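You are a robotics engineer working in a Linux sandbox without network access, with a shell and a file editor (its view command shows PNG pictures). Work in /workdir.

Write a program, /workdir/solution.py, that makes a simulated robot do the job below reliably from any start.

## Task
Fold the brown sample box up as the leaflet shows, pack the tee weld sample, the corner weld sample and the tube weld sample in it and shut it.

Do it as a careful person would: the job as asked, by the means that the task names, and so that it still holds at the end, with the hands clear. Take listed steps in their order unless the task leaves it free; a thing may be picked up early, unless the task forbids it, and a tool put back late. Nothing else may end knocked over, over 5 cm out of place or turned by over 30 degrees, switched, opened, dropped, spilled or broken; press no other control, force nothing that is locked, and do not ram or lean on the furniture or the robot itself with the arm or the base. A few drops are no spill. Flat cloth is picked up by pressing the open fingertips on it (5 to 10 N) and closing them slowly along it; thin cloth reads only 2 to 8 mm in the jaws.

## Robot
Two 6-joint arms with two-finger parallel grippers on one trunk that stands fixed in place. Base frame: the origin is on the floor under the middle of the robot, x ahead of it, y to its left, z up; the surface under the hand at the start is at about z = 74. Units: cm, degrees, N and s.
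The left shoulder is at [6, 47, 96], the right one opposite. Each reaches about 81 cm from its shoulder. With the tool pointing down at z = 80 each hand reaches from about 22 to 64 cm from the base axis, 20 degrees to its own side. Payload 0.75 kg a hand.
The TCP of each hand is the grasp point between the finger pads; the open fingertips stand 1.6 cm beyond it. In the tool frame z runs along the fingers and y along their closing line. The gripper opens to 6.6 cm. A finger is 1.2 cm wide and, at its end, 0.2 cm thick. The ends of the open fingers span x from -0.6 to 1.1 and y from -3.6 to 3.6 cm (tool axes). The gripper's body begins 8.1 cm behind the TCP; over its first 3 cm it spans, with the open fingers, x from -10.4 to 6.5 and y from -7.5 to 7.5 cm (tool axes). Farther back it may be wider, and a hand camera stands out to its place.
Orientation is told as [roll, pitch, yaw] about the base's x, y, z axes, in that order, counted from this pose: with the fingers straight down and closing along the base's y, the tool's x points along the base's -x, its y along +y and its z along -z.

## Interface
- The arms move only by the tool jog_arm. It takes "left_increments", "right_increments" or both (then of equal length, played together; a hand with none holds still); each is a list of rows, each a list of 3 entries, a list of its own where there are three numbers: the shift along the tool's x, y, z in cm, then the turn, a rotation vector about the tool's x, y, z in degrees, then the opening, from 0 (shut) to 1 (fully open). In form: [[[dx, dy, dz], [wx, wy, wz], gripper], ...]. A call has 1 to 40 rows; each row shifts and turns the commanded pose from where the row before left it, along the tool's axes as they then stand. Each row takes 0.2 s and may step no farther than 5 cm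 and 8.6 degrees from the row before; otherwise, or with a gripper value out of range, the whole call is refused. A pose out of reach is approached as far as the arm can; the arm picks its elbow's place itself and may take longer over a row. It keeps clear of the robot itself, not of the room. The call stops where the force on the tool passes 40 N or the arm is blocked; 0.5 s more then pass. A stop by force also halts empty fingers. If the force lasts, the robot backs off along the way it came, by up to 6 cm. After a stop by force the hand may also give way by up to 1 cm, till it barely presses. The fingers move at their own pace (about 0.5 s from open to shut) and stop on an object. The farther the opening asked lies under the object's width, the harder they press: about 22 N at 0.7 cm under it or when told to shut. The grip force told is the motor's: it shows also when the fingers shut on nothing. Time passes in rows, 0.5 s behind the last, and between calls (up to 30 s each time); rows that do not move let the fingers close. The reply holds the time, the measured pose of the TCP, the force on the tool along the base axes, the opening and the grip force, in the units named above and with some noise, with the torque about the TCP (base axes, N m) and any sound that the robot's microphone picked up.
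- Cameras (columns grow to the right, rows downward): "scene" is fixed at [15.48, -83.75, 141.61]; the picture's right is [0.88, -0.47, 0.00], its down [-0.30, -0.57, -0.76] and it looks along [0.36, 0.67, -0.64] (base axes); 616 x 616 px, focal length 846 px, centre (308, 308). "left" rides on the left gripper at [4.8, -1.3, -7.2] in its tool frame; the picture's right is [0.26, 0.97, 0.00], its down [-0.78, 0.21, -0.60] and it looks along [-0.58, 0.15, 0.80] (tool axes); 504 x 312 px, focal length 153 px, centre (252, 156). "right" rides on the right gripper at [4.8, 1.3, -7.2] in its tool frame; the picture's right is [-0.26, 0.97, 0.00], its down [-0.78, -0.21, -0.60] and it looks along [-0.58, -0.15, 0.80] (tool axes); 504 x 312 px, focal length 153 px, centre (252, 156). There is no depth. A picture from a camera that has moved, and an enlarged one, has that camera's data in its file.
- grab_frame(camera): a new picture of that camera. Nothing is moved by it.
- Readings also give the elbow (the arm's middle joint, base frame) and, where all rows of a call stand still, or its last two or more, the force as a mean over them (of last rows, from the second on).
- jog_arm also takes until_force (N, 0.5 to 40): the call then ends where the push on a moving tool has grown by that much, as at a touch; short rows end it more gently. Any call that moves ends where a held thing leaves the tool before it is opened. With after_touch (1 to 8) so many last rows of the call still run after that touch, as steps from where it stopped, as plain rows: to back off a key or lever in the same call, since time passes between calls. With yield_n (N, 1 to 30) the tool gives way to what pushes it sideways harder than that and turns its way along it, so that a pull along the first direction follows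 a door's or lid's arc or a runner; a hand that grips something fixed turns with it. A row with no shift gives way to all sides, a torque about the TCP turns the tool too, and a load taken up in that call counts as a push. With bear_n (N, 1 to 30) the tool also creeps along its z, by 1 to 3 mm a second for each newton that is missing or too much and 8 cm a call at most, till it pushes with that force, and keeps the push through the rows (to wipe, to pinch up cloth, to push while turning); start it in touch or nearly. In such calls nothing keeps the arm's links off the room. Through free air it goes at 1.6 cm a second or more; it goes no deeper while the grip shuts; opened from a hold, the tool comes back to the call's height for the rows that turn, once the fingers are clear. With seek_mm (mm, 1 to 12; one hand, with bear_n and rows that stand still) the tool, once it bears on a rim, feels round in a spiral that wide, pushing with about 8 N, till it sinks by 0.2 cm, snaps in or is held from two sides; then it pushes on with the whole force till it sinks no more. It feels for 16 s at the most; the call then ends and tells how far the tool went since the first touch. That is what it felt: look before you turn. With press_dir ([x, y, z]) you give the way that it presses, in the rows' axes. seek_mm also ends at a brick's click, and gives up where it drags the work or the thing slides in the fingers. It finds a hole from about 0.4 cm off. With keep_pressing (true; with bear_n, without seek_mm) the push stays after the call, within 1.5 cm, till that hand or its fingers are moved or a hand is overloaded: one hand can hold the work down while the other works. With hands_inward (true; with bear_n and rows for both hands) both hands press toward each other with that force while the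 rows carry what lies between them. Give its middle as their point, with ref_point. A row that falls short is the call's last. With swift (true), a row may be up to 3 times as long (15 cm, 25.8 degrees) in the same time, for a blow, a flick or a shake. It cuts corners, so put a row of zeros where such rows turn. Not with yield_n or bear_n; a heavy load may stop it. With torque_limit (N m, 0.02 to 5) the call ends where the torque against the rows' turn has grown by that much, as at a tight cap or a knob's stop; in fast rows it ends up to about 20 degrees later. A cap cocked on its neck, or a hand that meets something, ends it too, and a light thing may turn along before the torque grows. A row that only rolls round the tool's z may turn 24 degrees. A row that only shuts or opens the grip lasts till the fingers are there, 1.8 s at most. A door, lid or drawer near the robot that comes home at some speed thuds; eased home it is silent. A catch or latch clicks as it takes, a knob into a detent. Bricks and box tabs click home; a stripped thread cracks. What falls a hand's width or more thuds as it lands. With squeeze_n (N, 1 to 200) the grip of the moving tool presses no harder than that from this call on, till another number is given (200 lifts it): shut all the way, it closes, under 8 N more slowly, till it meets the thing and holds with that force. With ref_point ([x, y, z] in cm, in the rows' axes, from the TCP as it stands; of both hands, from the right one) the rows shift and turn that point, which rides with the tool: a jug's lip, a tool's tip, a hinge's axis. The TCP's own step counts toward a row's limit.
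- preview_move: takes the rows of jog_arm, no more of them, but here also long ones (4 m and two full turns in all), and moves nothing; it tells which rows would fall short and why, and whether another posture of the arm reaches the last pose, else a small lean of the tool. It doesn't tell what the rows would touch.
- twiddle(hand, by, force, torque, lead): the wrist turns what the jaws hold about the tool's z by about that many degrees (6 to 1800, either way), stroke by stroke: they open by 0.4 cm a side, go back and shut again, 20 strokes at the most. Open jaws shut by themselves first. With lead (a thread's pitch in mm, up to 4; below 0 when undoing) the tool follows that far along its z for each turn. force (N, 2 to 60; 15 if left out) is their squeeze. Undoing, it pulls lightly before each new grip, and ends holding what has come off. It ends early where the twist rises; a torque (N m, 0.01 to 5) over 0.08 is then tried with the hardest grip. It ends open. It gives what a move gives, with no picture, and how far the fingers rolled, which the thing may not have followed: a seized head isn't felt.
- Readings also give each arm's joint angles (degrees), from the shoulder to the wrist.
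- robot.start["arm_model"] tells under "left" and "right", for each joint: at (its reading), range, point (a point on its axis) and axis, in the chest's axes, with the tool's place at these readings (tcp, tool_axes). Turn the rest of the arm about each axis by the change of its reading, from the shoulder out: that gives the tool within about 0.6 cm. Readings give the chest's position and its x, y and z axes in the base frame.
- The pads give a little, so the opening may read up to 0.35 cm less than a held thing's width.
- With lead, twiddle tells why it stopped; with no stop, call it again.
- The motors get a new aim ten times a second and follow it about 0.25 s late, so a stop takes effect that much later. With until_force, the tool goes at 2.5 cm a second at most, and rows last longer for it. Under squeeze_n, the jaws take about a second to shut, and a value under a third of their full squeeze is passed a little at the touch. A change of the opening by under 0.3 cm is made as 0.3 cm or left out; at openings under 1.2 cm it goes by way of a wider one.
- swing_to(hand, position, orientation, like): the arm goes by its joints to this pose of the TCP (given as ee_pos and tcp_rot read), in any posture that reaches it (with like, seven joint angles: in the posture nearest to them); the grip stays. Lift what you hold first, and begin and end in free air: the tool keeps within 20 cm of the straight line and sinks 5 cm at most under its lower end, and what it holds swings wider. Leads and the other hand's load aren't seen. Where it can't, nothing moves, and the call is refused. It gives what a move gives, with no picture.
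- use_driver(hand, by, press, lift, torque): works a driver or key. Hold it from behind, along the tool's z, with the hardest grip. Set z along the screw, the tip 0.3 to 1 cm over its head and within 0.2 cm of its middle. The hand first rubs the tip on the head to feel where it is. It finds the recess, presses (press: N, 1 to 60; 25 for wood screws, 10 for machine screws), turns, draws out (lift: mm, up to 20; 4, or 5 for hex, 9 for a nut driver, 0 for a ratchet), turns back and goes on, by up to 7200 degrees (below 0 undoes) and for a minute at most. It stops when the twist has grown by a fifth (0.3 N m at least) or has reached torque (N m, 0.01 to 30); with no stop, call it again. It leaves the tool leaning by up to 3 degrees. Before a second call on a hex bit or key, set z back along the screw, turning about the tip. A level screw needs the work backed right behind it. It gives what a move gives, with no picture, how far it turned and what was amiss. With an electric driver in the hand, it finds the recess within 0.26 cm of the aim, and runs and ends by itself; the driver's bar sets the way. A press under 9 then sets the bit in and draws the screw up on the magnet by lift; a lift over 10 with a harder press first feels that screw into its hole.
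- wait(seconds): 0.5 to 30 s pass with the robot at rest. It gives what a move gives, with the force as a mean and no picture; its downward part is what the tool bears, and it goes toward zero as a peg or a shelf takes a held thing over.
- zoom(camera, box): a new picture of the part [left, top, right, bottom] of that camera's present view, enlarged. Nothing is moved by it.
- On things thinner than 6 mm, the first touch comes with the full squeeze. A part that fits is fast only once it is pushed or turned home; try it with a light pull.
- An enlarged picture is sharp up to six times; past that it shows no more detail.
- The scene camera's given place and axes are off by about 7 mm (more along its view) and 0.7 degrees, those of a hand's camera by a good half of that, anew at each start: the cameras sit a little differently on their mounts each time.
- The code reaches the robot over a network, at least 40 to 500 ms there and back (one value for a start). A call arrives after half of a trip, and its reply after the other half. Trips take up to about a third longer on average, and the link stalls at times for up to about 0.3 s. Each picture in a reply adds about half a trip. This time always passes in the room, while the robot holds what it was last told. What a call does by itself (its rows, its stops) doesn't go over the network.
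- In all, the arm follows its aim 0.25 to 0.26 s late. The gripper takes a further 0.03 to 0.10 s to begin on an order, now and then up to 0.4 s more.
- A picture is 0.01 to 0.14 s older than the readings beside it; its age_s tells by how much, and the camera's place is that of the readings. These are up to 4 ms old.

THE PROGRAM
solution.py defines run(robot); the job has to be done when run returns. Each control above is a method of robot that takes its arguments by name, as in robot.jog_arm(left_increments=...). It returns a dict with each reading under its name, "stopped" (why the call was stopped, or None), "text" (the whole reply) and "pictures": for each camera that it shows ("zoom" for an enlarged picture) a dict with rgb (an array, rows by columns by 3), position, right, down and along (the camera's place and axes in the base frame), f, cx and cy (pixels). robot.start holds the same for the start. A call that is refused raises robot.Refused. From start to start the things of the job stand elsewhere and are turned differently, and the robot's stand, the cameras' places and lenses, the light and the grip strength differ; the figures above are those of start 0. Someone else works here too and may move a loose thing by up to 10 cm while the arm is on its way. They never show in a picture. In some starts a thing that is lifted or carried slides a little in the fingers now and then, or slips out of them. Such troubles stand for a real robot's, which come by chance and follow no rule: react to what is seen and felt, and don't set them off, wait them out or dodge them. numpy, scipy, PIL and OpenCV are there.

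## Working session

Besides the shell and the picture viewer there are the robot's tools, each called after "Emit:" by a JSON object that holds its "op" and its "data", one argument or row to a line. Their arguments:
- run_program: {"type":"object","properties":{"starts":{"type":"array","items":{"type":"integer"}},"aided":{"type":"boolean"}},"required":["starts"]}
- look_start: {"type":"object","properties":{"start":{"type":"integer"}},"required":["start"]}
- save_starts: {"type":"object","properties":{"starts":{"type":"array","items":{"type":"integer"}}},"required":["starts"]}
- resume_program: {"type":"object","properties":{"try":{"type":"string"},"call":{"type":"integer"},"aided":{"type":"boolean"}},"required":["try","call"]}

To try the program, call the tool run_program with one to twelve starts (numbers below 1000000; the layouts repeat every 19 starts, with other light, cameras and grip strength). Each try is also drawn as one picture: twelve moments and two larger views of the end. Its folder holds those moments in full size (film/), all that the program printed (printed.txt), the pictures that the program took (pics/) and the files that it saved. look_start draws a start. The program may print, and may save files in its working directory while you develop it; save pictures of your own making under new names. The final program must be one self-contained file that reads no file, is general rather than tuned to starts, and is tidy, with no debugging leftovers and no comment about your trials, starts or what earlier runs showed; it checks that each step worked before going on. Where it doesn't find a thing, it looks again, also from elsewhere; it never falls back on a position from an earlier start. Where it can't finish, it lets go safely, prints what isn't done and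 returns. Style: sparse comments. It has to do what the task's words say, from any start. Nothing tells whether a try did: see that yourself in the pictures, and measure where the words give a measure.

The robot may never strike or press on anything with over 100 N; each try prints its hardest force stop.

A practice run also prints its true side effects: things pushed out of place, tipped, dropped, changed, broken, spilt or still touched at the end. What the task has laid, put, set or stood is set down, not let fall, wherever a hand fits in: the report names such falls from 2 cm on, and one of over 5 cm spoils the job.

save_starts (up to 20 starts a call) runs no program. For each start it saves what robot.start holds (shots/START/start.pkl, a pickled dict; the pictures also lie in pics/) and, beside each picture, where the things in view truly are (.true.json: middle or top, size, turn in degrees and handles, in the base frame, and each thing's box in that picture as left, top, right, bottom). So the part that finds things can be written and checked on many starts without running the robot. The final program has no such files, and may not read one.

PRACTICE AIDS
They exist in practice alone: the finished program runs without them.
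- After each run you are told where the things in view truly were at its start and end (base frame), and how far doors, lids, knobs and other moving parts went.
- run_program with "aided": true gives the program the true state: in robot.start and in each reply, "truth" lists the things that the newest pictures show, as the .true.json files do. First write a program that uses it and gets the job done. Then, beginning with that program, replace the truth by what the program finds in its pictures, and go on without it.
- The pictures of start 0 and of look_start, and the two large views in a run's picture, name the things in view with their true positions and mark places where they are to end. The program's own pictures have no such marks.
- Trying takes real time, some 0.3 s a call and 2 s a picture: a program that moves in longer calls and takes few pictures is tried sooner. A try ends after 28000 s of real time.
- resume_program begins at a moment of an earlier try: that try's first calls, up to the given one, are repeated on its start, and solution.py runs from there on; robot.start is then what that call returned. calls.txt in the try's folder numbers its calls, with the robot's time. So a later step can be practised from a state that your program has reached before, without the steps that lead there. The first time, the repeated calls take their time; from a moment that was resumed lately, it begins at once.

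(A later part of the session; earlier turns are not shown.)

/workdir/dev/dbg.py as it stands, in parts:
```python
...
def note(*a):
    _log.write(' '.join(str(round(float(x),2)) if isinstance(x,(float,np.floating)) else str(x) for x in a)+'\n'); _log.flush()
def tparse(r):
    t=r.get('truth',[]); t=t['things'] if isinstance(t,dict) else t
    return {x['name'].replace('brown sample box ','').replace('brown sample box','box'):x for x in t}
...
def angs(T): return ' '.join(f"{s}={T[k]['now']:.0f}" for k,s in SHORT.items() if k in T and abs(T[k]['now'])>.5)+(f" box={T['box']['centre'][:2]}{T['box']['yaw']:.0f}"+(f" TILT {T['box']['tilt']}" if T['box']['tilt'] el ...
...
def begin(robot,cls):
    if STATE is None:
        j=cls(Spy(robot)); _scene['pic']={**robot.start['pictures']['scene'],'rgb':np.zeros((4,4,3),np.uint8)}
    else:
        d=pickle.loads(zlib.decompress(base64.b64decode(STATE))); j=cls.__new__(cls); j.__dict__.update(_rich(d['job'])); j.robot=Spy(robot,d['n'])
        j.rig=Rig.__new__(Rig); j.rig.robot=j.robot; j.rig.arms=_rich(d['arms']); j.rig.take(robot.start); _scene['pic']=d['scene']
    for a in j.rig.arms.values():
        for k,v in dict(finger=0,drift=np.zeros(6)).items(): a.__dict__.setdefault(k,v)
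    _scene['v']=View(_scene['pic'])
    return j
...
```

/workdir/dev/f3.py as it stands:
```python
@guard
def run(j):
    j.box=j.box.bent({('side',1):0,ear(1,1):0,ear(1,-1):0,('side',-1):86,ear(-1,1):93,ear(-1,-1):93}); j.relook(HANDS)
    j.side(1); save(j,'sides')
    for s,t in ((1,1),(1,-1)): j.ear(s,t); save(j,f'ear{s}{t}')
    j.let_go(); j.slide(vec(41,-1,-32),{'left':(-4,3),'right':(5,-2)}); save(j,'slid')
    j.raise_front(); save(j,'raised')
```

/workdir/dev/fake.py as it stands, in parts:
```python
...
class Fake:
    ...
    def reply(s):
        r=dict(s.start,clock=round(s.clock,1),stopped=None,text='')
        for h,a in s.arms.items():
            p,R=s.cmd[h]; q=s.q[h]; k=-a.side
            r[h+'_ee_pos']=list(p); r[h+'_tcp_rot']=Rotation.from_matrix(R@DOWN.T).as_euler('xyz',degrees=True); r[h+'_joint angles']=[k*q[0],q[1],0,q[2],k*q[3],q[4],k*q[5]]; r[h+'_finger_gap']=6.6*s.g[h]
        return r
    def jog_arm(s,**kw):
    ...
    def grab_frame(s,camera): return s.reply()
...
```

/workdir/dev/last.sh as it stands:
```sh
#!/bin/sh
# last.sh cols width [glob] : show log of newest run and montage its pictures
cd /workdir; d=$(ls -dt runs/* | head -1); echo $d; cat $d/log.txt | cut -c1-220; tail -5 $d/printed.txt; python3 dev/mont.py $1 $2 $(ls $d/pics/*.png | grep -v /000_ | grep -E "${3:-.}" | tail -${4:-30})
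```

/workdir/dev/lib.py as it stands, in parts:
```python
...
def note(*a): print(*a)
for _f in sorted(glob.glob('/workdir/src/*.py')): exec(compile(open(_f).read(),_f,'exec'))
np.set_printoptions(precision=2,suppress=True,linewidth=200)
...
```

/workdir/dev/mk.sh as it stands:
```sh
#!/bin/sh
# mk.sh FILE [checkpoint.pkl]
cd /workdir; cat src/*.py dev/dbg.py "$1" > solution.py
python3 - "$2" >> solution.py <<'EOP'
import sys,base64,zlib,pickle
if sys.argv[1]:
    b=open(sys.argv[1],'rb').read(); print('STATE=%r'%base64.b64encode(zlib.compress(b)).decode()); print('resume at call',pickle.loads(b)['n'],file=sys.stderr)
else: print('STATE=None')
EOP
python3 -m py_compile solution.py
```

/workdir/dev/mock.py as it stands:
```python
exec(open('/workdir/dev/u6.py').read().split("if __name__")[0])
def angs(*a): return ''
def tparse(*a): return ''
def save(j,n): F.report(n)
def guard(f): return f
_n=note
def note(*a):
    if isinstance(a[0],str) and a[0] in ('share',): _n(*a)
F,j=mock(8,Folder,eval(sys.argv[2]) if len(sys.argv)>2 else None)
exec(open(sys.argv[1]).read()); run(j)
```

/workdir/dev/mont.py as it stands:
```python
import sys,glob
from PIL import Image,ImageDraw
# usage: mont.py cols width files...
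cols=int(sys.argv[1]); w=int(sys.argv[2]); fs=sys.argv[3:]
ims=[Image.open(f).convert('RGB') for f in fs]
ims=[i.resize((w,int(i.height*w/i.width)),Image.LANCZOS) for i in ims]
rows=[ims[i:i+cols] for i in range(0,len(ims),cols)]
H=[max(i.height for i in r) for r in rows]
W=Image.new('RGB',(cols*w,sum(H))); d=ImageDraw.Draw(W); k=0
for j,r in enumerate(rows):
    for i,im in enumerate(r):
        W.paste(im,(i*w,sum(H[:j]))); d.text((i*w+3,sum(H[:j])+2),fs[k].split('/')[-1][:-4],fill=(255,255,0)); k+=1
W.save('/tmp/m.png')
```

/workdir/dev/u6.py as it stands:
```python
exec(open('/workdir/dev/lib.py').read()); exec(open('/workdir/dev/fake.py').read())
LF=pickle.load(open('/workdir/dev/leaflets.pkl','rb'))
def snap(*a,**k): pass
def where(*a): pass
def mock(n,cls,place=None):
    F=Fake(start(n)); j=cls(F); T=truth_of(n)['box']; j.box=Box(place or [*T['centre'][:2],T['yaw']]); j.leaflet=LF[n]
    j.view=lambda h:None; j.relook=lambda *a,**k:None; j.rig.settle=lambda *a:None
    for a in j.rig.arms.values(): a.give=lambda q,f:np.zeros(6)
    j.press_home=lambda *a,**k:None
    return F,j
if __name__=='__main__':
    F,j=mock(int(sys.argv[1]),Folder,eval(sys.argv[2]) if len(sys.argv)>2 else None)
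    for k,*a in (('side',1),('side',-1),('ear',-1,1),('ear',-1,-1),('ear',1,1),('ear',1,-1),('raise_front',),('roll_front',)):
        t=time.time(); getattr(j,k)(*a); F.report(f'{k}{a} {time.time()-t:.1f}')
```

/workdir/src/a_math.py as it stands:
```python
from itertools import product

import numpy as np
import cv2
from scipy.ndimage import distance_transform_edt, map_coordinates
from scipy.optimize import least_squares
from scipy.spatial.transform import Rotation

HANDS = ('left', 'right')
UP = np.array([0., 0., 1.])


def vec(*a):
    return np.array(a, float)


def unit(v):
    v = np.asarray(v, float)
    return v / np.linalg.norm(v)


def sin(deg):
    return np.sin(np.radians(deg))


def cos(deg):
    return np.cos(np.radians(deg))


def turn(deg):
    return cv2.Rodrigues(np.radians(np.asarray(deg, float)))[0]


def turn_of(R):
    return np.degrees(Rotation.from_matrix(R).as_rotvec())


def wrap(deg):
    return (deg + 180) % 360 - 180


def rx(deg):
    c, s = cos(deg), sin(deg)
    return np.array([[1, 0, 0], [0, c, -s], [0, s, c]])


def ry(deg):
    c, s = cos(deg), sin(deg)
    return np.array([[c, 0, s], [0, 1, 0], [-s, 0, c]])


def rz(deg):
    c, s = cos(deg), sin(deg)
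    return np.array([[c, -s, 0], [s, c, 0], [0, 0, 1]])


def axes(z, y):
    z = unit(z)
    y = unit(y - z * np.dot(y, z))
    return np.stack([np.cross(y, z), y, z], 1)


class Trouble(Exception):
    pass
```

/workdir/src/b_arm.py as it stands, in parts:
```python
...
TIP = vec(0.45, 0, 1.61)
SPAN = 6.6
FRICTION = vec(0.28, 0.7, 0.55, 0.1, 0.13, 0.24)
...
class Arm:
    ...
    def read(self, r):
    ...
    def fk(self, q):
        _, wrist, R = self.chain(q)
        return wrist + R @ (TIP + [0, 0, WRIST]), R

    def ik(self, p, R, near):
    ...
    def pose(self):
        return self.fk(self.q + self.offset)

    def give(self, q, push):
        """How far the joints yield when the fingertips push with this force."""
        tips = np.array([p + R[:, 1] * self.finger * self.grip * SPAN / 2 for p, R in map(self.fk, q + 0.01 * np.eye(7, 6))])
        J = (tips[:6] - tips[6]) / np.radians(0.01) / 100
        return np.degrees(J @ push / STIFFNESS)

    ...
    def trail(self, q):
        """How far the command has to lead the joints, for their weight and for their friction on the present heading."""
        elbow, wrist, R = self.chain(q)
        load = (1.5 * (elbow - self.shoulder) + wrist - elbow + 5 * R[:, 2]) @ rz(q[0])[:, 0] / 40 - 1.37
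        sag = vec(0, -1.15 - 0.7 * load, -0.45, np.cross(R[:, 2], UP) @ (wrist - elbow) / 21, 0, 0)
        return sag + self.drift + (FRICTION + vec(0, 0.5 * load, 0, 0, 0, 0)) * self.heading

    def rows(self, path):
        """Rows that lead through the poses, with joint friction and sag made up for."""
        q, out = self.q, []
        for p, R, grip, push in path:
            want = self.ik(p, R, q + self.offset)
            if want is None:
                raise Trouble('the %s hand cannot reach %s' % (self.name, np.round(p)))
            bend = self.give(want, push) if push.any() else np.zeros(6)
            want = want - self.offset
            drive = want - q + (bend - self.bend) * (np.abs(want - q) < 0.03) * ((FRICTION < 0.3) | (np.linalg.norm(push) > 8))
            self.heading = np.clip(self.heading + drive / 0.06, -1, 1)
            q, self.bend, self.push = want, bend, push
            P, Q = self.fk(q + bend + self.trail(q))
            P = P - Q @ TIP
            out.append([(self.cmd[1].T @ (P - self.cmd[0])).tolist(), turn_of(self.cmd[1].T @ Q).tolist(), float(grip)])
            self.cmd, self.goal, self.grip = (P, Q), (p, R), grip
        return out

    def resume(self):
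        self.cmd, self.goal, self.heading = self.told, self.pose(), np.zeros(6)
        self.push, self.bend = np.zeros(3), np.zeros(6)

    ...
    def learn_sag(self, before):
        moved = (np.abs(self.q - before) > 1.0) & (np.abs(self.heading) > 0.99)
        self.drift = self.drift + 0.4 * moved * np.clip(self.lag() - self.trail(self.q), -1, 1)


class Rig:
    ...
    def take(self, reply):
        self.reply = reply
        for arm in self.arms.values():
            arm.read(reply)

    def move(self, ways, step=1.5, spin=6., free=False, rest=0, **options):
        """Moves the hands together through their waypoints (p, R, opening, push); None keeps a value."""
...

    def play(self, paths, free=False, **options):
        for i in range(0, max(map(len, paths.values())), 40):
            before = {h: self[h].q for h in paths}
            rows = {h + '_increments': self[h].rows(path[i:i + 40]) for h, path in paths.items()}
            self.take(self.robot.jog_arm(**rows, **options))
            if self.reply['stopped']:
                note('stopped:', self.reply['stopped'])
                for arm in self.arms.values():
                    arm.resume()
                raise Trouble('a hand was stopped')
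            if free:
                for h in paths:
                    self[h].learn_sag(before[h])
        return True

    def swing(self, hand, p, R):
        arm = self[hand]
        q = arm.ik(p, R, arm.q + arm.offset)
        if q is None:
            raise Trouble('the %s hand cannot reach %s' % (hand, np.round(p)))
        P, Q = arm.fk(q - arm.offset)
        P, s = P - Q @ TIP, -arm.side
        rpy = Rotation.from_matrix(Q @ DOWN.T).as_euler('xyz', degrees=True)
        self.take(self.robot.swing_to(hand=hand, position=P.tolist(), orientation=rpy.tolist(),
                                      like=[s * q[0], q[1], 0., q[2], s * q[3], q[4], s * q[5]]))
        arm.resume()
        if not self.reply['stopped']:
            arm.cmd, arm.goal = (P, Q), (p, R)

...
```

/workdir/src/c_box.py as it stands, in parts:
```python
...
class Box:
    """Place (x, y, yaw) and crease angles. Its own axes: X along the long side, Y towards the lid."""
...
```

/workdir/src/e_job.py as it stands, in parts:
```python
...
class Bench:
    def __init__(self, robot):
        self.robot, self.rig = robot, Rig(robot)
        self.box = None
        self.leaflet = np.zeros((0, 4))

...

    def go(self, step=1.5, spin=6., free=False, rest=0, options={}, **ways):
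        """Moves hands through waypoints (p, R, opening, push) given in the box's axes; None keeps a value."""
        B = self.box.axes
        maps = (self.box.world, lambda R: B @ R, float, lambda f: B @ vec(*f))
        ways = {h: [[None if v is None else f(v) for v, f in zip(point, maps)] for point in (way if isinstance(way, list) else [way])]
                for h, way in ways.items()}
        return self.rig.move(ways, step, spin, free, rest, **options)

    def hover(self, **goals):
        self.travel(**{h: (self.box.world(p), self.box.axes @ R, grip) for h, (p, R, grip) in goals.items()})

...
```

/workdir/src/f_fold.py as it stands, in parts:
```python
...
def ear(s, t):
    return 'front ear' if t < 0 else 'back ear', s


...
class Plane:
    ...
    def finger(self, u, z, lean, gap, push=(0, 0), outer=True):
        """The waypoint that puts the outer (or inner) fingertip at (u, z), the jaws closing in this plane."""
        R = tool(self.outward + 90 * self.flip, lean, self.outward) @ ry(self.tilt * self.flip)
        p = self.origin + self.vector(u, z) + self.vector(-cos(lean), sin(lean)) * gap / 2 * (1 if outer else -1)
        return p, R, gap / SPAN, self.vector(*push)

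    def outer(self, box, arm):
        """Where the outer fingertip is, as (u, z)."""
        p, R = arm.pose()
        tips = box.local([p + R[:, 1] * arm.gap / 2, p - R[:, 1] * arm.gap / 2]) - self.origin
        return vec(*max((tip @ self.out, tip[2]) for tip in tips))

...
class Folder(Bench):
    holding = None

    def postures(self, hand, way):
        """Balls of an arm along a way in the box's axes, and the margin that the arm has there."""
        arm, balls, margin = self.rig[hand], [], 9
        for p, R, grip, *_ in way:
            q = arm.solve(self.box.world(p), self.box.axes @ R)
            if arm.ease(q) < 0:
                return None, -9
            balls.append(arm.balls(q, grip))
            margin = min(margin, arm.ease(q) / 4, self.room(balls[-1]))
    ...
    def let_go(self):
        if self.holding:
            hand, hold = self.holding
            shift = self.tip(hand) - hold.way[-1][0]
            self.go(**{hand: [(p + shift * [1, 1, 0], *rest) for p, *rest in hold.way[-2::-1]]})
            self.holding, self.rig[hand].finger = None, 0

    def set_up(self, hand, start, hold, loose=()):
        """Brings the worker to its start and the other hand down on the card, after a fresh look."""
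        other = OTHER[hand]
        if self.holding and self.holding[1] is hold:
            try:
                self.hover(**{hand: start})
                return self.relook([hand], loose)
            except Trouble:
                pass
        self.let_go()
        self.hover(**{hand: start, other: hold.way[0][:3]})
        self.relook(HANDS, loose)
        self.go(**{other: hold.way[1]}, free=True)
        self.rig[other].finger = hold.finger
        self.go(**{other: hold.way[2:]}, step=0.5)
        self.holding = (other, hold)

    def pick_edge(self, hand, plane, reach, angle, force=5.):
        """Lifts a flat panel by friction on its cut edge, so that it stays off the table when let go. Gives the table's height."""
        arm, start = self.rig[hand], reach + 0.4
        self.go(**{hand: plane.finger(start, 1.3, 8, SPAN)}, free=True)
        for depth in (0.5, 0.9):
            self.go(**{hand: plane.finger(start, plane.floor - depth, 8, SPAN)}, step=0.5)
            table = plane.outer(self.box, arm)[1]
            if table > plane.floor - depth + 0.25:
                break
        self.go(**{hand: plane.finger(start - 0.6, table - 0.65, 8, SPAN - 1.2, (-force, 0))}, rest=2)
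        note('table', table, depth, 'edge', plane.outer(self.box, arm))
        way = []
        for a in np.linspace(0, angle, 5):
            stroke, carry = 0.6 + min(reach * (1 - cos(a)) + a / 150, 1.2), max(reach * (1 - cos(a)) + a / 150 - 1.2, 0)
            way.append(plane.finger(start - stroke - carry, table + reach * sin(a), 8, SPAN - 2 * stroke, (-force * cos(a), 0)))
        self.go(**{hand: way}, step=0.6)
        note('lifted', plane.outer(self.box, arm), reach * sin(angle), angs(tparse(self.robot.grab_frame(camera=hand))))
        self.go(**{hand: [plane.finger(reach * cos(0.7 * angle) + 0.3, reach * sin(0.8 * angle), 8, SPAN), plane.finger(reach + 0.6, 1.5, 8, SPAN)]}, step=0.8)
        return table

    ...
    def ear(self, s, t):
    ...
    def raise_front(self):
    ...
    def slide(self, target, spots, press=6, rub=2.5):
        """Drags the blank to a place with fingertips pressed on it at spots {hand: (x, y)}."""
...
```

Emit:
{"op": "resume_program", "data": {
  "try": "046_start8",
  "call": 98,
  "aided": true
}}

```text
start 8: the program ran to its end; ended at 178 s after 7 calls; force stops 1, the hardest at 43 N; side effects: lab box left front ear is still touched; picture: runs/047_start8/film.png
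truly, at the start (base frame, cm): brown sample box middle [36.2, -3.8, 74.1], turned -35.0 degrees; tee weld sample middle [39.6, 24.8, 75.0], turned -35.0 degrees; brown sample box inside top [36.3, -3.6, 74.3], turned -35.0 degrees; corner weld sample middle [23.7, 20.0, 75.0], turned 99.0 degrees; tube weld sample middle [62.7, -18.0, 75.0], turned 59.0 degrees; brown sample box right front ear middle [40.7, -16.5, 74.1], turned to -0.0 degrees (shut 90.0, open 0.0); brown sample box right side middle [45.2, -10.2, 74.1], turned to 0.0 degrees (shut 90.0, open 0.0); brown sample box wall top middle [30.4, -11.8, 74.1], turned to -0.0 degrees (shut 90.0, open 0.0); brown sample box front wall middle [31.7, -10.0, 74.1], turned to -0.0 degrees (shut 90.0, open 0.0); brown sample box inner wall middle [29.1, -13.7, 74.1], turned to -0.0 degrees (shut 90.0, open 0.0); brown sample box right back ear middle [49.6, -4.0, 74.1], turned to 0.0 degrees (shut 90.0, open 0.0); brown sample box left lid wing middle [36.6, 14.3, 74.1], turned to 0.0 degrees (shut 90.0, open 0.0); brown sample box left back ear middle [31.5, 8.8, 74.1], turned to 0.0 degrees (shut 90.0, open 0.0); brown sample box back wall middle [40.6, 2.5, 74.1], turned to -0.0 degrees (shut 90.0, open 0.0); brown sample box left front ear middle [22.6, -3.7, 74.1], turned to -0.0 degrees (shut 90.0, open 0.0); brown sample box left side middle [27.1, 2.7, 74.1], turned to 0.0 degrees (shut 90.0, open 0.0)
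truly, at the end (base frame, cm): brown sample box middle [34.9, -3.2, 74.2], turned -39.0 degrees; tee weld sample middle [39.6, 24.8, 75.0], turned -35.0 degrees; brown sample box inside top [35.0, -3.0, 74.3], turned -39.0 degrees; corner weld sample middle [23.7, 20.0, 75.0], turned 99.0 degrees; tube weld sample middle [62.7, -18.0, 75.0], turned 59.0 degrees; brown sample box left side middle [27.7, 2.6, 76.1], turned to 87.9 degrees (shut 90.0, open 0.0); brown sample box left front ear middle [26.2, -3.1, 76.2], turned to 87.7 degrees (shut 90.0, open 0.0); brown sample box left back ear middle [32.7, 5.3, 76.2], turned to 93.2 degrees (shut 90.0, open 0.0); brown sample box front wall middle [30.1, -9.1, 74.2], turned to 0.1 degrees (shut 90.0, open 0.0); brown sample box wall top middle [28.7, -10.9, 74.2], turned to 0.5 degrees (shut 90.0, open 0.0); brown sample box back wall middle [39.7, 2.8, 74.2], turned to -0.0 degrees (shut 90.0, open 0.0); brown sample box inner wall middle [27.3, -12.7, 74.2], turned to 0.0 degrees (shut 90.0, open 0.0); brown sample box right side middle [43.5, -10.1, 74.2], turned to 0.1 degrees (shut 90.0, open 0.0); brown sample box left lid wing middle [36.4, 14.8, 74.2], turned to 0.0 degrees (shut 90.0, open 0.0); brown sample box lid middle [44.1, 8.3, 74.2], turned to 0.0 degrees (shut 90.0, open 0.0); brown sample box right front ear middle [38.7, -16.1, 74.2], turned to 0.3 degrees (shut 90.0, open 0.0)
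truly, parts that move: brown sample box right front ear turns from 90 (shut) to 0 (open) degrees: -0 at the start, -0 to 0.3 on the way, 0.3 at the end; brown sample box right side turns from 90 (shut) to 0 (open) degrees: 0 at the start, 0 to 0.1 on the way, 0.1 at the end; brown sample box wall top turns from 90 (shut) to 0 (open) degrees: -0 at the start, -0 to 0.7 on the way, 0.5 at the end; brown sample box front wall turns from 90 (shut) to 0 (open) degrees: -0 at the start, -0.4 to 0.1 on the way, 0.1 at the end; brown sample box inner wall turns from 90 (shut) to 0 (open) degrees: -0 at the start, -0 to -0 on the way, 0 at the end; brown sample box right back ear turns from 90 (shut) to 0 (open) degrees: 0 at the start, 0 to 0.2 on the way, 0.2 at the end; brown sample box left lid wing turns from 90 (shut) to 0 (open) degrees: 0 at the start, 0 to 0 on the way, 0 at the end; brown sample box left back ear turns from 90 (shut) to 0 (open) degrees: 0 at the start, -27.9 to 172 on the way, 93.2 at the end
```

```bash
cd /workdir && dev/last.sh 4 300 zoom 16
```

```text
runs/047_start8
share right 6 margin 2.9 hold [-6.    0.    0.62] [-0.32  0.56  0.77] [ 0.34  0.82 -0.45]
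  TEXT right hand out of reach, approached as far as the arm can: row 6 (row 6: the arm would meet the other arm; short by 1.7 cm and 4.0 degrees)
relook ('left', 'right') [ 0.02 -1.24 -0.8 ] 42 96 {}
  TEXT left hand out of reach, approached as far as the arm can: row 1 (row 1: the arm would meet the other arm; short by 0.6 cm and 1.0 degrees)
  TEXT left hand out of reach, approached as far as the arm can: row 2 (row 2: the arm would meet the other arm; short by 0.8 cm and 0.0 degrees)
stopped: stopped in row 3 (right hand): the force on the tool passed its limit at 43 N (the readings are from after the stop) (hand on the other arm); the commanded pose is now the measured one
TROUBLE a hand was stopped
SNAP 28 t=178.2  ls=88 lfe=88 lbe=93 box=[34.9, -3.2, 74.2] yaw -39.0 tilt 0
   l [-9.22 -2.14  5.67] want [-9.22 -2.14  5.67] F [-5.39  3.22 -1.3 ] g 0.0 r [-8.61  0.11  2.75] want [-8.61  0.11  2.75] F [ 1.13  9.2  -7.4 ] g 6.59
```

```bash
cd /workdir && sed -i "s/exec(compile(open(_f).read(),_f,'exec'))/exec(compile(open(_f).read().replace('angle > 155','angle > 955'),_f,'exec'))/" dev/lib.py && python3 dev/mock.py dev/f3.py | tail -4; dev/mk.sh dev/f3.py runs/046_start8/ck_ear-1-1.pkl
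```

```text
ear1-1         t=79 apart/easeL/easeR/lowL/lowR [ 2.7 22.4  9.3  6.5  7.6]
slid           t=94 apart/easeL/easeR/lowL/lowR [ 1.1 17.3 14.7  6.5  6.6]
share right 15 margin 2.2442306463412303 hold [2.   4.   0.62] [-0.32  0.56  0.77] [ 0.34  0.82 -0.45]
raised         t=123 apart/easeL/easeR/lowL/lowR [ 1.9 16.7 21.5  3.9  5.9]resume at call 98
```

Emit:
{"op": "resume_program", "data": {
  "try": "046_start8",
  "call": 98,
  "aided": true
}}

```text
start 8: the program ran to its end; ended at 198 s after 18 calls; force stops 0; side effects: lab box is still touched; picture: runs/048_start8/film.png
truly, at the start (base frame, cm): brown sample box middle [36.2, -3.8, 74.1], turned -35.0 degrees; tee weld sample middle [39.6, 24.8, 75.0], turned -35.0 degrees; brown sample box inside top [36.3, -3.6, 74.3], turned -35.0 degrees; corner weld sample middle [23.7, 20.0, 75.0], turned 99.0 degrees; tube weld sample middle [62.7, -18.0, 75.0], turned 59.0 degrees; brown sample box right front ear middle [40.7, -16.5, 74.1], turned to -0.0 degrees (shut 90.0, open 0.0); brown sample box right side middle [45.2, -10.2, 74.1], turned to 0.0 degrees (shut 90.0, open 0.0); brown sample box wall top middle [30.4, -11.8, 74.1], turned to -0.0 degrees (shut 90.0, open 0.0); brown sample box front wall middle [31.7, -10.0, 74.1], turned to -0.0 degrees (shut 90.0, open 0.0); brown sample box inner wall middle [29.1, -13.7, 74.1], turned to -0.0 degrees (shut 90.0, open 0.0); brown sample box right back ear middle [49.6, -4.0, 74.1], turned to 0.0 degrees (shut 90.0, open 0.0); brown sample box left lid wing middle [36.6, 14.3, 74.1], turned to 0.0 degrees (shut 90.0, open 0.0); brown sample box left back ear middle [31.5, 8.8, 74.1], turned to 0.0 degrees (shut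 90.0, open 0.0); brown sample box back wall middle [40.6, 2.5, 74.1], turned to -0.0 degrees (shut 90.0, open 0.0); brown sample box left front ear middle [22.6, -3.7, 74.1], turned to -0.0 degrees (shut 90.0, open 0.0); brown sample box left side middle [27.1, 2.7, 74.1], turned to 0.0 degrees (shut 90.0, open 0.0)
truly, at the end (base frame, cm): brown sample box middle [35.9, -4.6, 74.1], turned -37.0 degrees; tee weld sample middle [39.6, 24.8, 75.0], turned -35.0 degrees; brown sample box inside top [36.0, -4.5, 74.3], turned -37.0 degrees; corner weld sample middle [23.7, 20.0, 75.0], turned 99.0 degrees; tube weld sample middle [62.7, -18.0, 75.0], turned 59.0 degrees; brown sample box left front ear middle [27.3, -4.6, 76.3], turned to 93.5 degrees (shut 90.0, open 0.0); brown sample box left side middle [28.6, 1.0, 76.1], turned to 85.9 degrees (shut 90.0, open 0.0); brown sample box left back ear middle [33.5, 3.8, 76.2], turned to 93.3 degrees (shut 90.0, open 0.0); brown sample box front wall middle [31.3, -10.7, 74.2], turned to 0.4 degrees (shut 90.0, open 0.0); brown sample box back wall middle [40.6, 1.4, 74.2], turned to 0.4 degrees (shut 90.0, open 0.0); brown sample box right side middle [44.8, -11.4, 74.2], turned to 2.4 degrees (shut 90.0, open 0.0); brown sample box wall top middle [29.9, -12.5, 74.2], turned to 0.6 degrees (shut 90.0, open 0.0); brown sample box right back ear middle [49.3, -5.4, 74.2], turned to 0.4 degrees (shut 90.0, open 0.0); brown sample box right front ear middle [40.0, -17.5, 74.2], turned to 0.3 degrees (shut 90.0, open 0.0); brown sample box inner wall middle [28.6, -14.3, 74.2], turned to -0.0 degrees (shut 90.0, open 0.0); brown sample box lid middle [44.9, 7.1, 74.2], turned to -0.1 degrees (shut 90.0, open 0.0)
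truly, parts that move: brown sample box right front ear turns from 90 (shut) to 0 (open) degrees: -0 at the start, -0 to 0.3 on the way, 0.3 at the end; brown sample box right side turns from 90 (shut) to 0 (open) degrees: 0 at the start, 0 to 2.4 on the way, 2.4 at the end; brown sample box wall top turns from 90 (shut) to 0 (open) degrees: -0 at the start, -0 to 0.6 on the way, 0.6 at the end; brown sample box front wall turns from 90 (shut) to 0 (open) degrees: -0 at the start, -0.2 to 0.4 on the way, 0.4 at the end; brown sample box inner wall turns from 90 (shut) to 0 (open) degrees: -0 at the start, -0 to -0 on the way, -0 at the end; brown sample box right back ear turns from 90 (shut) to 0 (open) degrees: 0 at the start, 0 to 0.4 on the way, 0.4 at the end; brown sample box left lid wing turns from 90 (shut) to 0 (open) degrees: 0 at the start, 0 to 0 on the way, -0 at the end; brown sample box left back ear turns from 90 (shut) to 0 (open) degrees: 0 at the start, 0 to 93.3 on the way, 93.3 at the end
```

```bash
cd /workdir && dev/last.sh 4 300 zoom 16
```

```text
runs/048_start8
relook ('left', 'right') [-0.04  0.03 -0.08] 72 40 {}
share right 5 margin 1.65 hold [-3.    0.    0.62] [-0.56 -0.32  0.77] [-0.82  0.34 -0.45]
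relook ('left', 'right') [-0.12 -0.03  0.39] 144 41 {}
table -0.05 0.5 edge [ 3.62 -0.07]
lifted [-1.7   2.72] 2.61 ls=86 rs=2 lfe=94 lbe=93 wt=1 box=[36.0, -4.6]-37
  angle 169.08 ls=86 rs=2 lfe=94 lbe=93 wt=1 box=[35.9, -4.6]-37
TROUBLE the side did not come up
SNAP 116 t=197.7  ls=86 rs=2 lfe=94 lbe=93 wt=1 box=[35.9, -4.6]-37 err [ 0.3 -0.9 -1.2]
   l [-3.43  0.01  0.62] want [-3.   -0.    0.62] F [ 2.91  1.15 27.7 ] g 0.0 r [ 1.68 -0.16  1.46] want [ 3.3  -0.    1.89] F [0.83 0.4  3.2 ] g 6.56
```

```bash
cd /workdir && python3 - <<'EOF'
p='src/b_arm.py'; s=open(p).read()
s=s.replace("    def rows(self, path):","    def rows(self, path, gently=False):")
s=s.replace("self.heading = np.clip(self.heading + drive / 0.06, -1, 1)","self.heading = np.clip(self.heading + np.clip(drive / 0.06, -2 + 1.75 * gently, 2 - 1.75 * gently), -1, 1)")
s=s.replace("    def play(self, paths, free=False, **options):","    def play(self, paths, free=False, gently=False, **options):")
s=s.replace("self[h].rows(path[i:i + 40])","self[h].rows(path[i:i + 40], gently)")
open(p,'w').write(s)
p='src/e_job.py'; s=open(p).read()
s=s.replace("    def go(self, step=1.5, spin=6., free=False, rest=0, options={}, **ways):","    def go(self, step=1.5, spin=6., free=False, rest=0, gently=False, **ways):")
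s=s.replace("        return self.rig.move(ways, step, spin, free, rest, **options)","        self.rig.move(ways, step, spin, free, rest, gently=gently)\n        self.follow()")
s=s.replace('''    def hover(self''','''    def follow(self):
        """The card goes along with the fingertip that holds it down."""
        if self.anchor:
            hand, before = self.anchor
            now = self.rig[hand].pose()[0]
            self.box = Box(self.box.place + (now - before) * [1, 1, 0], self.box.angles)
            self.anchor = (hand, now)

    def hover(self''')
s=s.replace("        self.box = None\n","        self.box = self.anchor = self.holding = None\n")
open(p,'w').write(s)
p='src/f_fold.py'; s=open(p).read()
s=s.replace("    holding = None\n\n","")
s=s.replace('''            self.holding, self.rig[hand].finger = None, 0''','''            self.holding, self.anchor, self.rig[hand].finger = None, None, 0''')
s=s.replace('''            self.go(**{hand: [(p + shift * [1, 1, 0], *rest) for p, *rest in hold.way[-2::-1]]})''','''            self.anchor = None
            self.go(**{hand: [(p + shift * [1, 1, 0], *rest) for p, *rest in hold.way[-2::-1]]})''')
s=s.replace("self.holding, self.anchor, self.rig[hand].finger = None, None, 0","self.holding, self.rig[hand].finger = None, 0")
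s=s.replace('''        self.rig[other].finger = hold.finger
''','''        self.rig[other].finger = hold.finger
        self.anchor = (other, self.rig[other].pose()[0])
''')
s=s.replace('''        way = []
        for a in np.linspace(0, angle, 5):
            stroke''','''        self.go(**{hand: plane.finger(start - 0.65, table + 0.6, 8, SPAN - 1.2, (-force, 0))}, step=0.11, gently=True)
        note('off', plane.outer(self.box, arm), angs(tparse(self.robot.grab_frame(camera=hand))))
        way = []
        for a in np.linspace(15, angle, 4):
            stroke''')
open(p,'w').write(s)
p='dev/dbg.py'; s=open(p).read()
s=s.replace("    for a in j.rig.arms.values():","    for k in ('anchor','holding'): j.__dict__.setdefault(k,None)\n    for a in j.rig.arms.values():")
open(p,'w').write(s)
EOF
python3 dev/mock.py dev/f3.py | tail -1; dev/mk.sh dev/f3.py runs/046_start8/ck_ear-1-1.pkl
```

```text
raised         t=125 apart/easeL/easeR/lowL/lowR [ 1.5 16.7 20.2  3.9  5.7]resume at call 98
```

Emit:
{"op": "resume_program", "data": {
  "try": "046_start8",
  "call": 98,
  "aided": true
}}

```text
start 8: the program ran to its end; ended at 258 s after 54 calls; force stops 0; side effects: lab box lid is still touched; lab box right side is still touched; lab box right front ear is still touched; picture: runs/049_start8/film.png
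truly, at the start (base frame, cm): brown sample box middle [36.2, -3.8, 74.1], turned -35.0 degrees; tee weld sample middle [39.6, 24.8, 75.0], turned -35.0 degrees; brown sample box inside top [36.3, -3.6, 74.3], turned -35.0 degrees; corner weld sample middle [23.7, 20.0, 75.0], turned 99.0 degrees; tube weld sample middle [62.7, -18.0, 75.0], turned 59.0 degrees; brown sample box right front ear middle [40.7, -16.5, 74.1], turned to -0.0 degrees (shut 90.0, open 0.0); brown sample box right side middle [45.2, -10.2, 74.1], turned to 0.0 degrees (shut 90.0, open 0.0); brown sample box wall top middle [30.4, -11.8, 74.1], turned to -0.0 degrees (shut 90.0, open 0.0); brown sample box front wall middle [31.7, -10.0, 74.1], turned to -0.0 degrees (shut 90.0, open 0.0); brown sample box inner wall middle [29.1, -13.7, 74.1], turned to -0.0 degrees (shut 90.0, open 0.0); brown sample box right back ear middle [49.6, -4.0, 74.1], turned to 0.0 degrees (shut 90.0, open 0.0); brown sample box left lid wing middle [36.6, 14.3, 74.1], turned to 0.0 degrees (shut 90.0, open 0.0); brown sample box left back ear middle [31.5, 8.8, 74.1], turned to 0.0 degrees (shut 90.0, open 0.0); brown sample box back wall middle [40.6, 2.5, 74.1], turned to -0.0 degrees (shut 90.0, open 0.0); brown sample box left front ear middle [22.6, -3.7, 74.1], turned to -0.0 degrees (shut 90.0, open 0.0); brown sample box left side middle [27.1, 2.7, 74.1], turned to 0.0 degrees (shut 90.0, open 0.0)
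truly, at the end (base frame, cm): brown sample box middle [35.2, -4.4, 74.2], turned -39.0 degrees; tee weld sample middle [39.6, 24.8, 75.0], turned -35.0 degrees; brown sample box inside top [35.3, -4.3, 74.3], turned -39.0 degrees; corner weld sample middle [23.7, 20.0, 75.0], turned 99.0 degrees; tube weld sample middle [62.7, -18.0, 75.0], turned 59.0 degrees; brown sample box right front ear middle [40.2, -12.2, 76.1], turned to 167.7 degrees (shut 90.0, open 0.0); brown sample box right side middle [42.4, -10.3, 76.1], turned to 85.8 degrees (shut 90.0, open 0.0); brown sample box left lid wing middle [36.8, 13.6, 74.2], turned to 0.4 degrees (shut 90.0, open 0.0); brown sample box lid middle [44.5, 7.0, 74.1], turned to 0.1 degrees (shut 90.0, open 0.0); brown sample box left back ear middle [33.0, 4.1, 76.2], turned to 93.3 degrees (shut 90.0, open 0.0); brown sample box back wall middle [40.0, 1.5, 74.1], turned to -0.1 degrees (shut 90.0, open 0.0); brown sample box right back ear middle [44.0, -4.8, 76.2], turned to 92.5 degrees (shut 90.0, open 0.0); brown sample box front wall middle [30.4, -10.3, 74.2], turned to 0.0 degrees (shut 90.0, open 0.0); brown sample box lid flap middle [48.7, 12.2, 74.2], turned to 0.1 degrees (shut 90.0, open 0.0); brown sample box wall top middle [29.0, -12.1, 74.2], turned to 0.6 degrees (shut 90.0, open 0.0); brown sample box left side middle [28.0, 1.5, 76.1], turned to 85.8 degrees (shut 90.0, open 0.0)
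truly, parts that move: brown sample box right front ear turns from 90 (shut) to 0 (open) degrees: -0 at the start, -64.9 to 172 on the way, 167.7 at the end; brown sample box right side turns from 90 (shut) to 0 (open) degrees: 0 at the start, 0 to 155.7 on the way, 85.8 at the end; brown sample box wall top turns from 90 (shut) to 0 (open) degrees: -0 at the start, -0 to 0.6 on the way, 0.6 at the end; brown sample box front wall turns from 90 (shut) to 0 (open) degrees: -0 at the start, -0.2 to 0.4 on the way, 0 at the end; brown sample box inner wall turns from 90 (shut) to 0 (open) degrees: -0 at the start, -0 to -0 on the way, -0 at the end; brown sample box right back ear turns from 90 (shut) to 0 (open) degrees: 0 at the start, -64.9 to 172 on the way, 92.5 at the end; brown sample box left lid wing turns from 90 (shut) to 0 (open) degrees: 0 at the start, 0 to 0.4 on the way, 0.4 at the end; brown sample box left back ear turns from 90 (shut) to 0 (open) degrees: 0 at the start, 0 to 93.3 on the way, 93.3 at the end
```

```bash
cd /workdir && dev/last.sh 4 300 zoom 16
```

```text
runs/049_start8
relook ('left', 'right') [-0.04  0.03 -0.17] 69 39 {}
share right 5 margin 1.65 hold [-3.    0.    0.62] [-0.56 -0.32  0.77] [-0.82  0.34 -0.45]
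relook ('left', 'right') [-0.14 -0.05  0.49] 133 41 {}
table -0.05 0.5 edge [ 3.84 -0.07]
off [3.83 0.42] ls=86 rs=7 lfe=94 lbe=93 wt=1 box=[35.9, -4.6]-38
lifted [2.76 2.83] 2.61 ls=86 rs=47 lfe=94 lbe=93 wt=1 box=[35.8, -4.6]-38
  angle 138.5 ls=86 rs=141 lfe=94 rfe=-12 lbe=93 rbe=-12 wt=1 box=[35.8, -4.6]-38
  angle 142.46 ls=86 rs=144 lfe=94 rfe=-22 lbe=93 rbe=-22 wt=1 box=[35.8, -4.6]-38
  angle 145.73 ls=86 rs=148 lfe=94 rfe=-31 lbe=93 rbe=-31 wt=1 box=[35.8, -4.6]-38
  angle 152.63 ls=86 rs=155 lfe=94 rfe=-59 lbe=93 rbe=-59 wt=1 box=[35.8, -4.6]-38
SNAP 126 t=221.6 peak ls=86 rs=154 lfe=94 rfe=-60 lbe=93 rbe=-60 wt=1 box=[35.8, -4.6]-38 err [-0.4 -0.6 -0.1]
   l [-2.81  0.14  0.62] want [-2.22  0.22  0.62] F [ 1.37  3.11 28.5 ] g 0.0 r [3.47 0.13 1.88] want [3.3  0.01 1.89] F [ 1.85 -8.34  6.6 ] g 6.59
relook ('left', 'right') [0.19 0.08 0.02] 131 54 {('side', 1): 91, ('front ear', 1): -33, ('back ear', 1): -34}
SNAP 130 t=224.1 rest ls=86 rs=91 lfe=94 rfe=-33 lbe=93 rbe=-33 wt=1 box=[35.8, -4.6]-38 err [-0.2 -0.5 -0.1]
CHECKPOINT sides call 130 t 224.1
share right 5 margin 2.46 hold [-6.  12.   0.4] [-0.18 -0.1   0.98] [-0.85 -0.49 -0.21]
(-1, 0)
relook ('left', 'right') [-0.17  0.06  0.18] 124 12 {}
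SNAP 139 t=238.9 arc ls=86 rs=93 rfe=-33 lbe=93 rbe=107 bw=-1 lid=1 box=[35.5, -4.5]-38 err [-0.2 -0.6  0. ]
   r [8.94 3.92 2.17] want [8.26 3.99 2.1 ] F [ 3.32 21.11 -4.4 ] g 4.4
SNAP 141 t=241.7 flat ls=86 rs=90 rfe=-33 lbe=93 rbe=172 bw=-1 lid=1 box=[35.5, -4.5]-38 err [-0.2 -0.6  0. ]
   r [8.87 2.91 2.2 ] want [8.98 2.65 2.1 ] F [ 0.19 20.57 -6.2 ] g 0.57
relook ('left', 'right') [-0.24  0.13 -0.43] 122 8 {('back ear', 1): 94, ('side', 1): 85}
SNAP 145 t=245.5 rest ls=86 rs=85 lfe=94 rfe=-33 lbe=93 rbe=92 bw=-1 lid=1 box=[35.5, -4.5]-38 err [-0.4 -0.5 -0.4]
CHECKPOINT ear11 call 145 t 245.5
share right 0 margin 3 hold [-6.  12.   0.4] [-0.18 -0.1   0.98] [-0.85 -0.49 -0.21]
(1, 15)
relook ['right'] [ 0.14 -0.08 -0.06] 176 2 {}
SNAP 150 t=254.7 arc ls=86 rs=92 rfe=106 lbe=93 rbe=92 wt=1 box=[35.5, -4.5]-38 err [-0.3 -0.6 -0.4]
   r [ 8.36 -3.77  2.16] want [ 8.18 -3.96  2.1 ] F [ 3.72 10.11 -6.3 ] g 4.46
stopped: stopped in row 10 (right hand): the held thing left the tool; the commanded pose is now the measured one
TROUBLE a hand was stopped
SNAP 152 t=258.2  ls=86 rs=87 rfe=168 lbe=93 rbe=92 wt=1 box=[35.2, -4.4]-39 err [ 0.  -0.7  0.6]
   l [-6.19 11.77  0.36] want [-6.19 11.77  0.36] F [-1.86 -0.71  2.1 ] g 0.0 r [ 8.71 -2.65  2.19] want [ 8.71 -2.65  2.19] F [ 0.51  2.58 -0.3 ] g 0.65
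```

```bash
cd /workdir && python3 - <<'EOF'
p='src/b_arm.py'; s=open(p).read()
old=s[s.index("    def rows(self, path"):s.index("    def resume(self)")]
new='''    def orders(self, path, gently=False):
        """The poses to command for a path, with the joints' sag, friction and give made up for."""
        q, out = self.q, []
        for p, R, grip, push in path:
            want = self.ik(p, R, q + self.offset)
            if want is None:
                raise Trouble('the %s hand cannot reach %s' % (self.name, np.round(p)))
            bend = self.give(want, push) if push.any() else np.zeros(6)
            want = want - self.offset
            drive = want - q + (bend - self.bend) * (np.abs(want - q) < 0.03) * ((FRICTION < 0.3) | (np.linalg.norm(push) > 8))
            swing = 0.25 if gently else 2
            self.heading = np.clip(self.heading + np.clip(drive / 0.06, -swing, swing), -1, 1)
            q, self.bend, self.push, self.goal, self.grip = want, bend, push, (p, R), grip
            P, Q = self.fk(q + bend + self.trail(q))
            out.append((P - Q @ TIP, Q, grip))
        return out

    def rows(self, orders):
        out = []
        for P, Q, grip in orders:
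            p, R = self.cmd
            out.append([(R.T @ (P - p)).tolist(), turn_of(R.T @ Q).tolist(), float(grip)])
            self.cmd = (P, Q)
        return out

'''
s=s.replace(old,new)
old=s[s.index("    def play(self"):s.index("    def swing(self")]
new='''    def play(self, paths, free=False, gently=False, **options):
        before = {h: self[h].q for h in paths}
        orders = {h: self[h].orders(path, gently) for h, path in paths.items()}
        while any(orders.values()):
            standing = {h: (*self[h].cmd, self[h].grip) for h in HANDS}
            self.take(self.robot.jog_arm(**{h + '_increments': self[h].rows(todo[:40]) for h, todo in orders.items()}, **options))
            stop = self.reply['stopped']
            if stop and 'left the tool' in stop:
                note('  go on:', stop[:60])
                orders = self.catch_up(orders, standing, int(re.search(r'row (\\d+)', stop).group(1)) - 1)
            elif stop or 'out of reach' in self.reply['text']:
                note('stopped:', stop)
                for arm in self.arms.values():
                    arm.resume()
                raise Trouble('a hand was stopped')
            else:
                orders = {h: todo[40:] for h, todo in orders.items()}
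        for h in paths if free else ():
            self[h].learn_sag(before[h])

    def catch_up(self, orders, standing, done):
        """The orders left after a stop, which has set both commands to the measured poses."""
        count = len(next(iter(orders.values()))) - done
        rest = {h: orders[h][done:] if h in orders else [standing[h]] * count for h in HANDS}
        for h, todo in rest.items():
            (p, R), (P, Q, grip) = self[h].told, todo[0]
            self[h].cmd = (p, R)
            todo[:0] = [(p + (P - p) * t, R @ turn(turn_of(R.T @ Q) * t), grip) for t in (0.25, 0.5, 0.75)]
        return rest

'''
s=s.replace(old,new)
open(p,'w').write(s)
p='src/a_math.py'; s=open(p).read()
s=s.replace("from itertools","import re\nfrom itertools")
open(p,'w').write(s)
EOF
cat > dev/f3.py <<'EOF'
@guard
def run(j):
    j.ear(1,-1); save(j,'ears')
    j.let_go(); j.slide(vec(41,-1,-32),{'left':(-4,3),'right':(5,-2)}); save(j,'slid')
    j.raise_front(); save(j,'raised')
EOF
python3 dev/mock.py dev/f3.py | tail -1; dev/mk.sh dev/f3.py runs/049_start8/ck_ear11.pkl
```

```text
raised         t=61 apart/easeL/easeR/lowL/lowR [ 2.5 16.1 20.8  4.   5.9]resume at call 145
```

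Emit:
{"op": "resume_program", "data": {
  "try": "049_start8",
  "call": 145,
  "aided": true
}}

```text
start 8: the program ran to its end; ended at 315 s after 48 calls; force stops 0; side effects: lab box is still touched; picture: runs/050_start8/film.png
truly, at the start (base frame, cm): brown sample box middle [36.2, -3.8, 74.1], turned -35.0 degrees; tee weld sample middle [39.6, 24.8, 75.0], turned -35.0 degrees; brown sample box inside top [36.3, -3.6, 74.3], turned -35.0 degrees; corner weld sample middle [23.7, 20.0, 75.0], turned 99.0 degrees; tube weld sample middle [62.7, -18.0, 75.0], turned 59.0 degrees; brown sample box right front ear middle [40.7, -16.5, 74.1], turned to -0.0 degrees (shut 90.0, open 0.0); brown sample box right side middle [45.2, -10.2, 74.1], turned to 0.0 degrees (shut 90.0, open 0.0); brown sample box wall top middle [30.4, -11.8, 74.1], turned to -0.0 degrees (shut 90.0, open 0.0); brown sample box front wall middle [31.7, -10.0, 74.1], turned to -0.0 degrees (shut 90.0, open 0.0); brown sample box inner wall middle [29.1, -13.7, 74.1], turned to -0.0 degrees (shut 90.0, open 0.0); brown sample box right back ear middle [49.6, -4.0, 74.1], turned to 0.0 degrees (shut 90.0, open 0.0); brown sample box left lid wing middle [36.6, 14.3, 74.1], turned to 0.0 degrees (shut 90.0, open 0.0); brown sample box left back ear middle [31.5, 8.8, 74.1], turned to 0.0 degrees (shut 90.0, open 0.0); brown sample box back wall middle [40.6, 2.5, 74.1], turned to -0.0 degrees (shut 90.0, open 0.0); brown sample box left front ear middle [22.6, -3.7, 74.1], turned to -0.0 degrees (shut 90.0, open 0.0); brown sample box left side middle [27.1, 2.7, 74.1], turned to 0.0 degrees (shut 90.0, open 0.0)
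truly, at the end (base frame, cm): brown sample box middle [41.8, 0.6, 74.1], turned -36.0 degrees; tee weld sample middle [39.6, 24.8, 75.0], turned -35.0 degrees; brown sample box inside top [41.9, 0.7, 74.3], turned -36.0 degrees; corner weld sample middle [23.7, 20.0, 75.0], turned 99.0 degrees; tube weld sample middle [62.7, -18.0, 75.0], turned 59.0 degrees; brown sample box back wall middle [46.3, 6.7, 74.1], turned to 0.4 degrees (shut 90.0, open 0.0); brown sample box right back ear middle [50.6, 0.6, 76.3], turned to 92.3 degrees (shut 90.0, open 0.0); brown sample box inner wall middle [35.8, -7.5, 78.9], turned to 1.5 degrees (shut 90.0, open 0.0); brown sample box left back ear middle [39.4, 9.3, 76.2], turned to 80.9 degrees (shut 90.0, open 0.0); brown sample box right side middle [49.3, -5.0, 76.1], turned to 83.4 degrees (shut 90.0, open 0.0); brown sample box wall top middle [36.7, -6.4, 77.2], turned to 2.7 degrees (shut 90.0, open 0.0); brown sample box lid middle [50.5, 12.4, 74.2], turned to -0.3 degrees (shut 90.0, open 0.0); brown sample box right front ear middle [44.3, -7.7, 76.4], turned to 93.3 degrees (shut 90.0, open 0.0); brown sample box front wall middle [37.6, -5.1, 75.6], turned to 45.7 degrees (shut 90.0, open 0.0); brown sample box left side middle [34.3, 6.1, 76.1], turned to 85.9 degrees (shut 90.0, open 0.0); brown sample box left front ear middle [33.2, 0.5, 76.3], turned to 93.6 degrees (shut 90.0, open 0.0)
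truly, parts that move: brown sample box right front ear turns from 90 (shut) to 0 (open) degrees: -0 at the start, -64.9 to 172 on the way, 93.3 at the end; brown sample box right side turns from 90 (shut) to 0 (open) degrees: 0 at the start, 0 to 155.7 on the way, 83.4 at the end; brown sample box wall top turns from 90 (shut) to 0 (open) degrees: -0 at the start, -0.6 to 15.6 on the way, 2.7 at the end; brown sample box front wall turns from 90 (shut) to 0 (open) degrees: -0 at the start, -0.2 to 92.1 on the way, 45.7 at the end; brown sample box inner wall turns from 90 (shut) to 0 (open) degrees: -0 at the start, -0.3 to 10.3 on the way, 1.5 at the end; brown sample box right back ear turns from 90 (shut) to 0 (open) degrees: 0 at the start, -64.9 to 172 on the way, 92.3 at the end; brown sample box left lid wing turns from 90 (shut) to 0 (open) degrees: 0 at the start, 0 to 0.4 on the way, 0.4 at the end; brown sample box left back ear turns from 90 (shut) to 0 (open) degrees: 0 at the start, 0 to 93.3 on the way, 80.9 at the end
```

```bash
cd /workdir && dev/last.sh 4 300 zoom 8
```

```text
runs/050_start8
share right 0 margin 3 hold [-6.  12.   0.4] [-0.18 -0.1   0.98] [-0.85 -0.49 -0.21]
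(1, 15)
relook ['right'] [ 0.09 -0.05 -0.06] 170 4 {}
SNAP 150 t=254.8 arc rs=92 rfe=104 lbe=93 rbe=92 wt=1 box=[35.5, -4.5]-38 err [-0.3 -0.5 -0.5]
   r [ 8.42 -3.88  2.14] want [ 8.18 -3.96  2.1 ] F [ 3.69 10.47 -6.3 ] g 4.48
SNAP 152 t=258.1 flat ls=86 rs=89 rfe=172 lbe=93 rbe=92 wt=1 box=[35.3, -4.4]-39 err [-0.1 -0.6  0.5]
   r [ 8.84 -2.8   2.11] want [ 9.   -2.64  2.1 ] F [0.63 4.84 0.  ] g 0.7
relook ('left', 'right') [-0.15  0.09 -0.52] 152 24 {('front ear', 1): 88, ('side', 1): 95}
SNAP 156 t=261.9 rest ls=86 rs=85 rfe=93 lbe=93 rbe=92 wt=1 box=[35.2, -4.4]-39 err [-0.2 -0.5  0. ]
CHECKPOINT ears call 156 t 261.9
SNAP 161 t=271.3 down ls=87 rs=89 lfe=94 rfe=80 lbe=84 rbe=92 wt=1 box=[35.3, -4.5]-39 err [-0.3 -0.4  0. ]
   l [-4.02  3.05  0.44] want [-4.    3.    0.42] F [-1.2   0.06  7.  ] g 0.0 r [ 5.03 -2.08  0.35] want [ 5.   -2.    0.42] F [ 0.45 -7.87  6.6 ] g 0.0
SNAP 163 t=275.6 slid ls=87 rs=90 lfe=93 rfe=74 lbe=82 rbe=92 wt=1 box=[41.4, -0.3]-36 err [-6.4 -4.6 -3. ]
   l [-2.04 10.19  0.36] want [-2.13  9.32  0.42] F [-9.58 -1.19  9.7 ] g 0.0 r [7.97 5.16 0.33] want [7.41 5.44 0.42] F [ -2.1  -15.85   7.5 ] g 0.0
{'left': array([-0.62, -0.62,  0.  ]), 'right': array([-0.25,  0.57,  0.  ])}
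{'left': array([-0.68, -0.65,  0.  ]), 'right': array([-0.41,  0.41,  0.  ])}
{'left': array([-0.69, -0.64,  0.  ]), 'right': array([-0.49,  0.29,  0.  ])}
relook ('left', 'right') [ 0.06 -0.07 -4.3 ] 230 16 {}
SNAP 170 t=281.3 up ls=87 rs=90 lfe=93 rfe=74 lbe=81 rbe=92 wt=1 box=[41.3, -0.5]-36 err [-0.2 -0.6 -0.3]
[ 41.06  -1.07 -36.3 ]
CHECKPOINT slid call 170 t 281.3
share right 15 margin 2.24 hold [2.   4.   0.62] [-0.32  0.56  0.77] [ 0.34  0.82 -0.45]
relook ('left', 'right') [-0.08 -0.06  0.29] 103 9 {}
table -0.03 0.5 edge [ 8.34 -0.04]
off [8.32 0.29] ls=87 rs=90 lfe=93 rfe=74 lbe=81 rbe=92 fw=2 box=[41.4, 0.0]-36
lifted [5.52 6.02] 6.06 ls=87 rs=84 lfe=93 rfe=78 lbe=81 rbe=92 fw=38 wt=12 iw=10 box=[41.8, 0.5]-36
SNAP 185 t=304.3 low ls=87 rs=84 lfe=93 rfe=78 lbe=81 rbe=92 fw=13 wt=-1 box=[41.7, 0.5]-36 err [-0.2 -0.3 -0. ]
   l [2.24 3.71 0.35] want [2.4  2.63 0.62] F [ 7.57 -1.05 23.7 ] g 0.0 r [  2.05 -11.05   0.62] want [  2.   -11.04   0.57] F [ -1.52 -11.     3.4 ] g 6.59
SNAP 187 t=307.8 lift ls=87 rs=84 lfe=93 rfe=78 lbe=81 rbe=92 fw=38 wt=8 iw=6 box=[41.8, 0.5]-36 err [-0.3 -0.3 -0. ]
   l [2.24 3.71 0.34] want [2.42 2.61 0.62] F [ 6.49 -1.96 23.  ] g 0.0 r [ 2.16 -8.07  4.85] want [ 2.01 -8.05  4.74] F [  0.76 -17.37   2.6 ] g 6.59
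SNAP 189 t=311.4 peak ls=86 rs=83 lfe=119 rfe=108 lbe=81 rbe=92 fw=92 wt=16 iw=10 box=[41.8, 0.6]-36 err [-0.3 -0.3 -0. ]
   l [2.24 3.71 0.34] want [2.42 2.59 0.62] F [ 4.91 -0.63 23.4 ] g 0.0 r [ 2.07 -1.51  6.47] want [ 2.   -1.4   6.36] F [  0.22 -26.67   2.9 ] g 6.59
relook ('left', 'right') [ 0.04 -0.28 -0.55] 108 11 {'front': 44, 'top': 4, 'inner': 5}
SNAP 193 t=314.2 rest ls=86 rs=83 lfe=94 rfe=93 lbe=81 rbe=92 fw=46 wt=3 iw=2 box=[41.8, 0.6]-36 err [-0.3 -0.6 -0.6]
CHECKPOINT raised call 193 t 314.2
```

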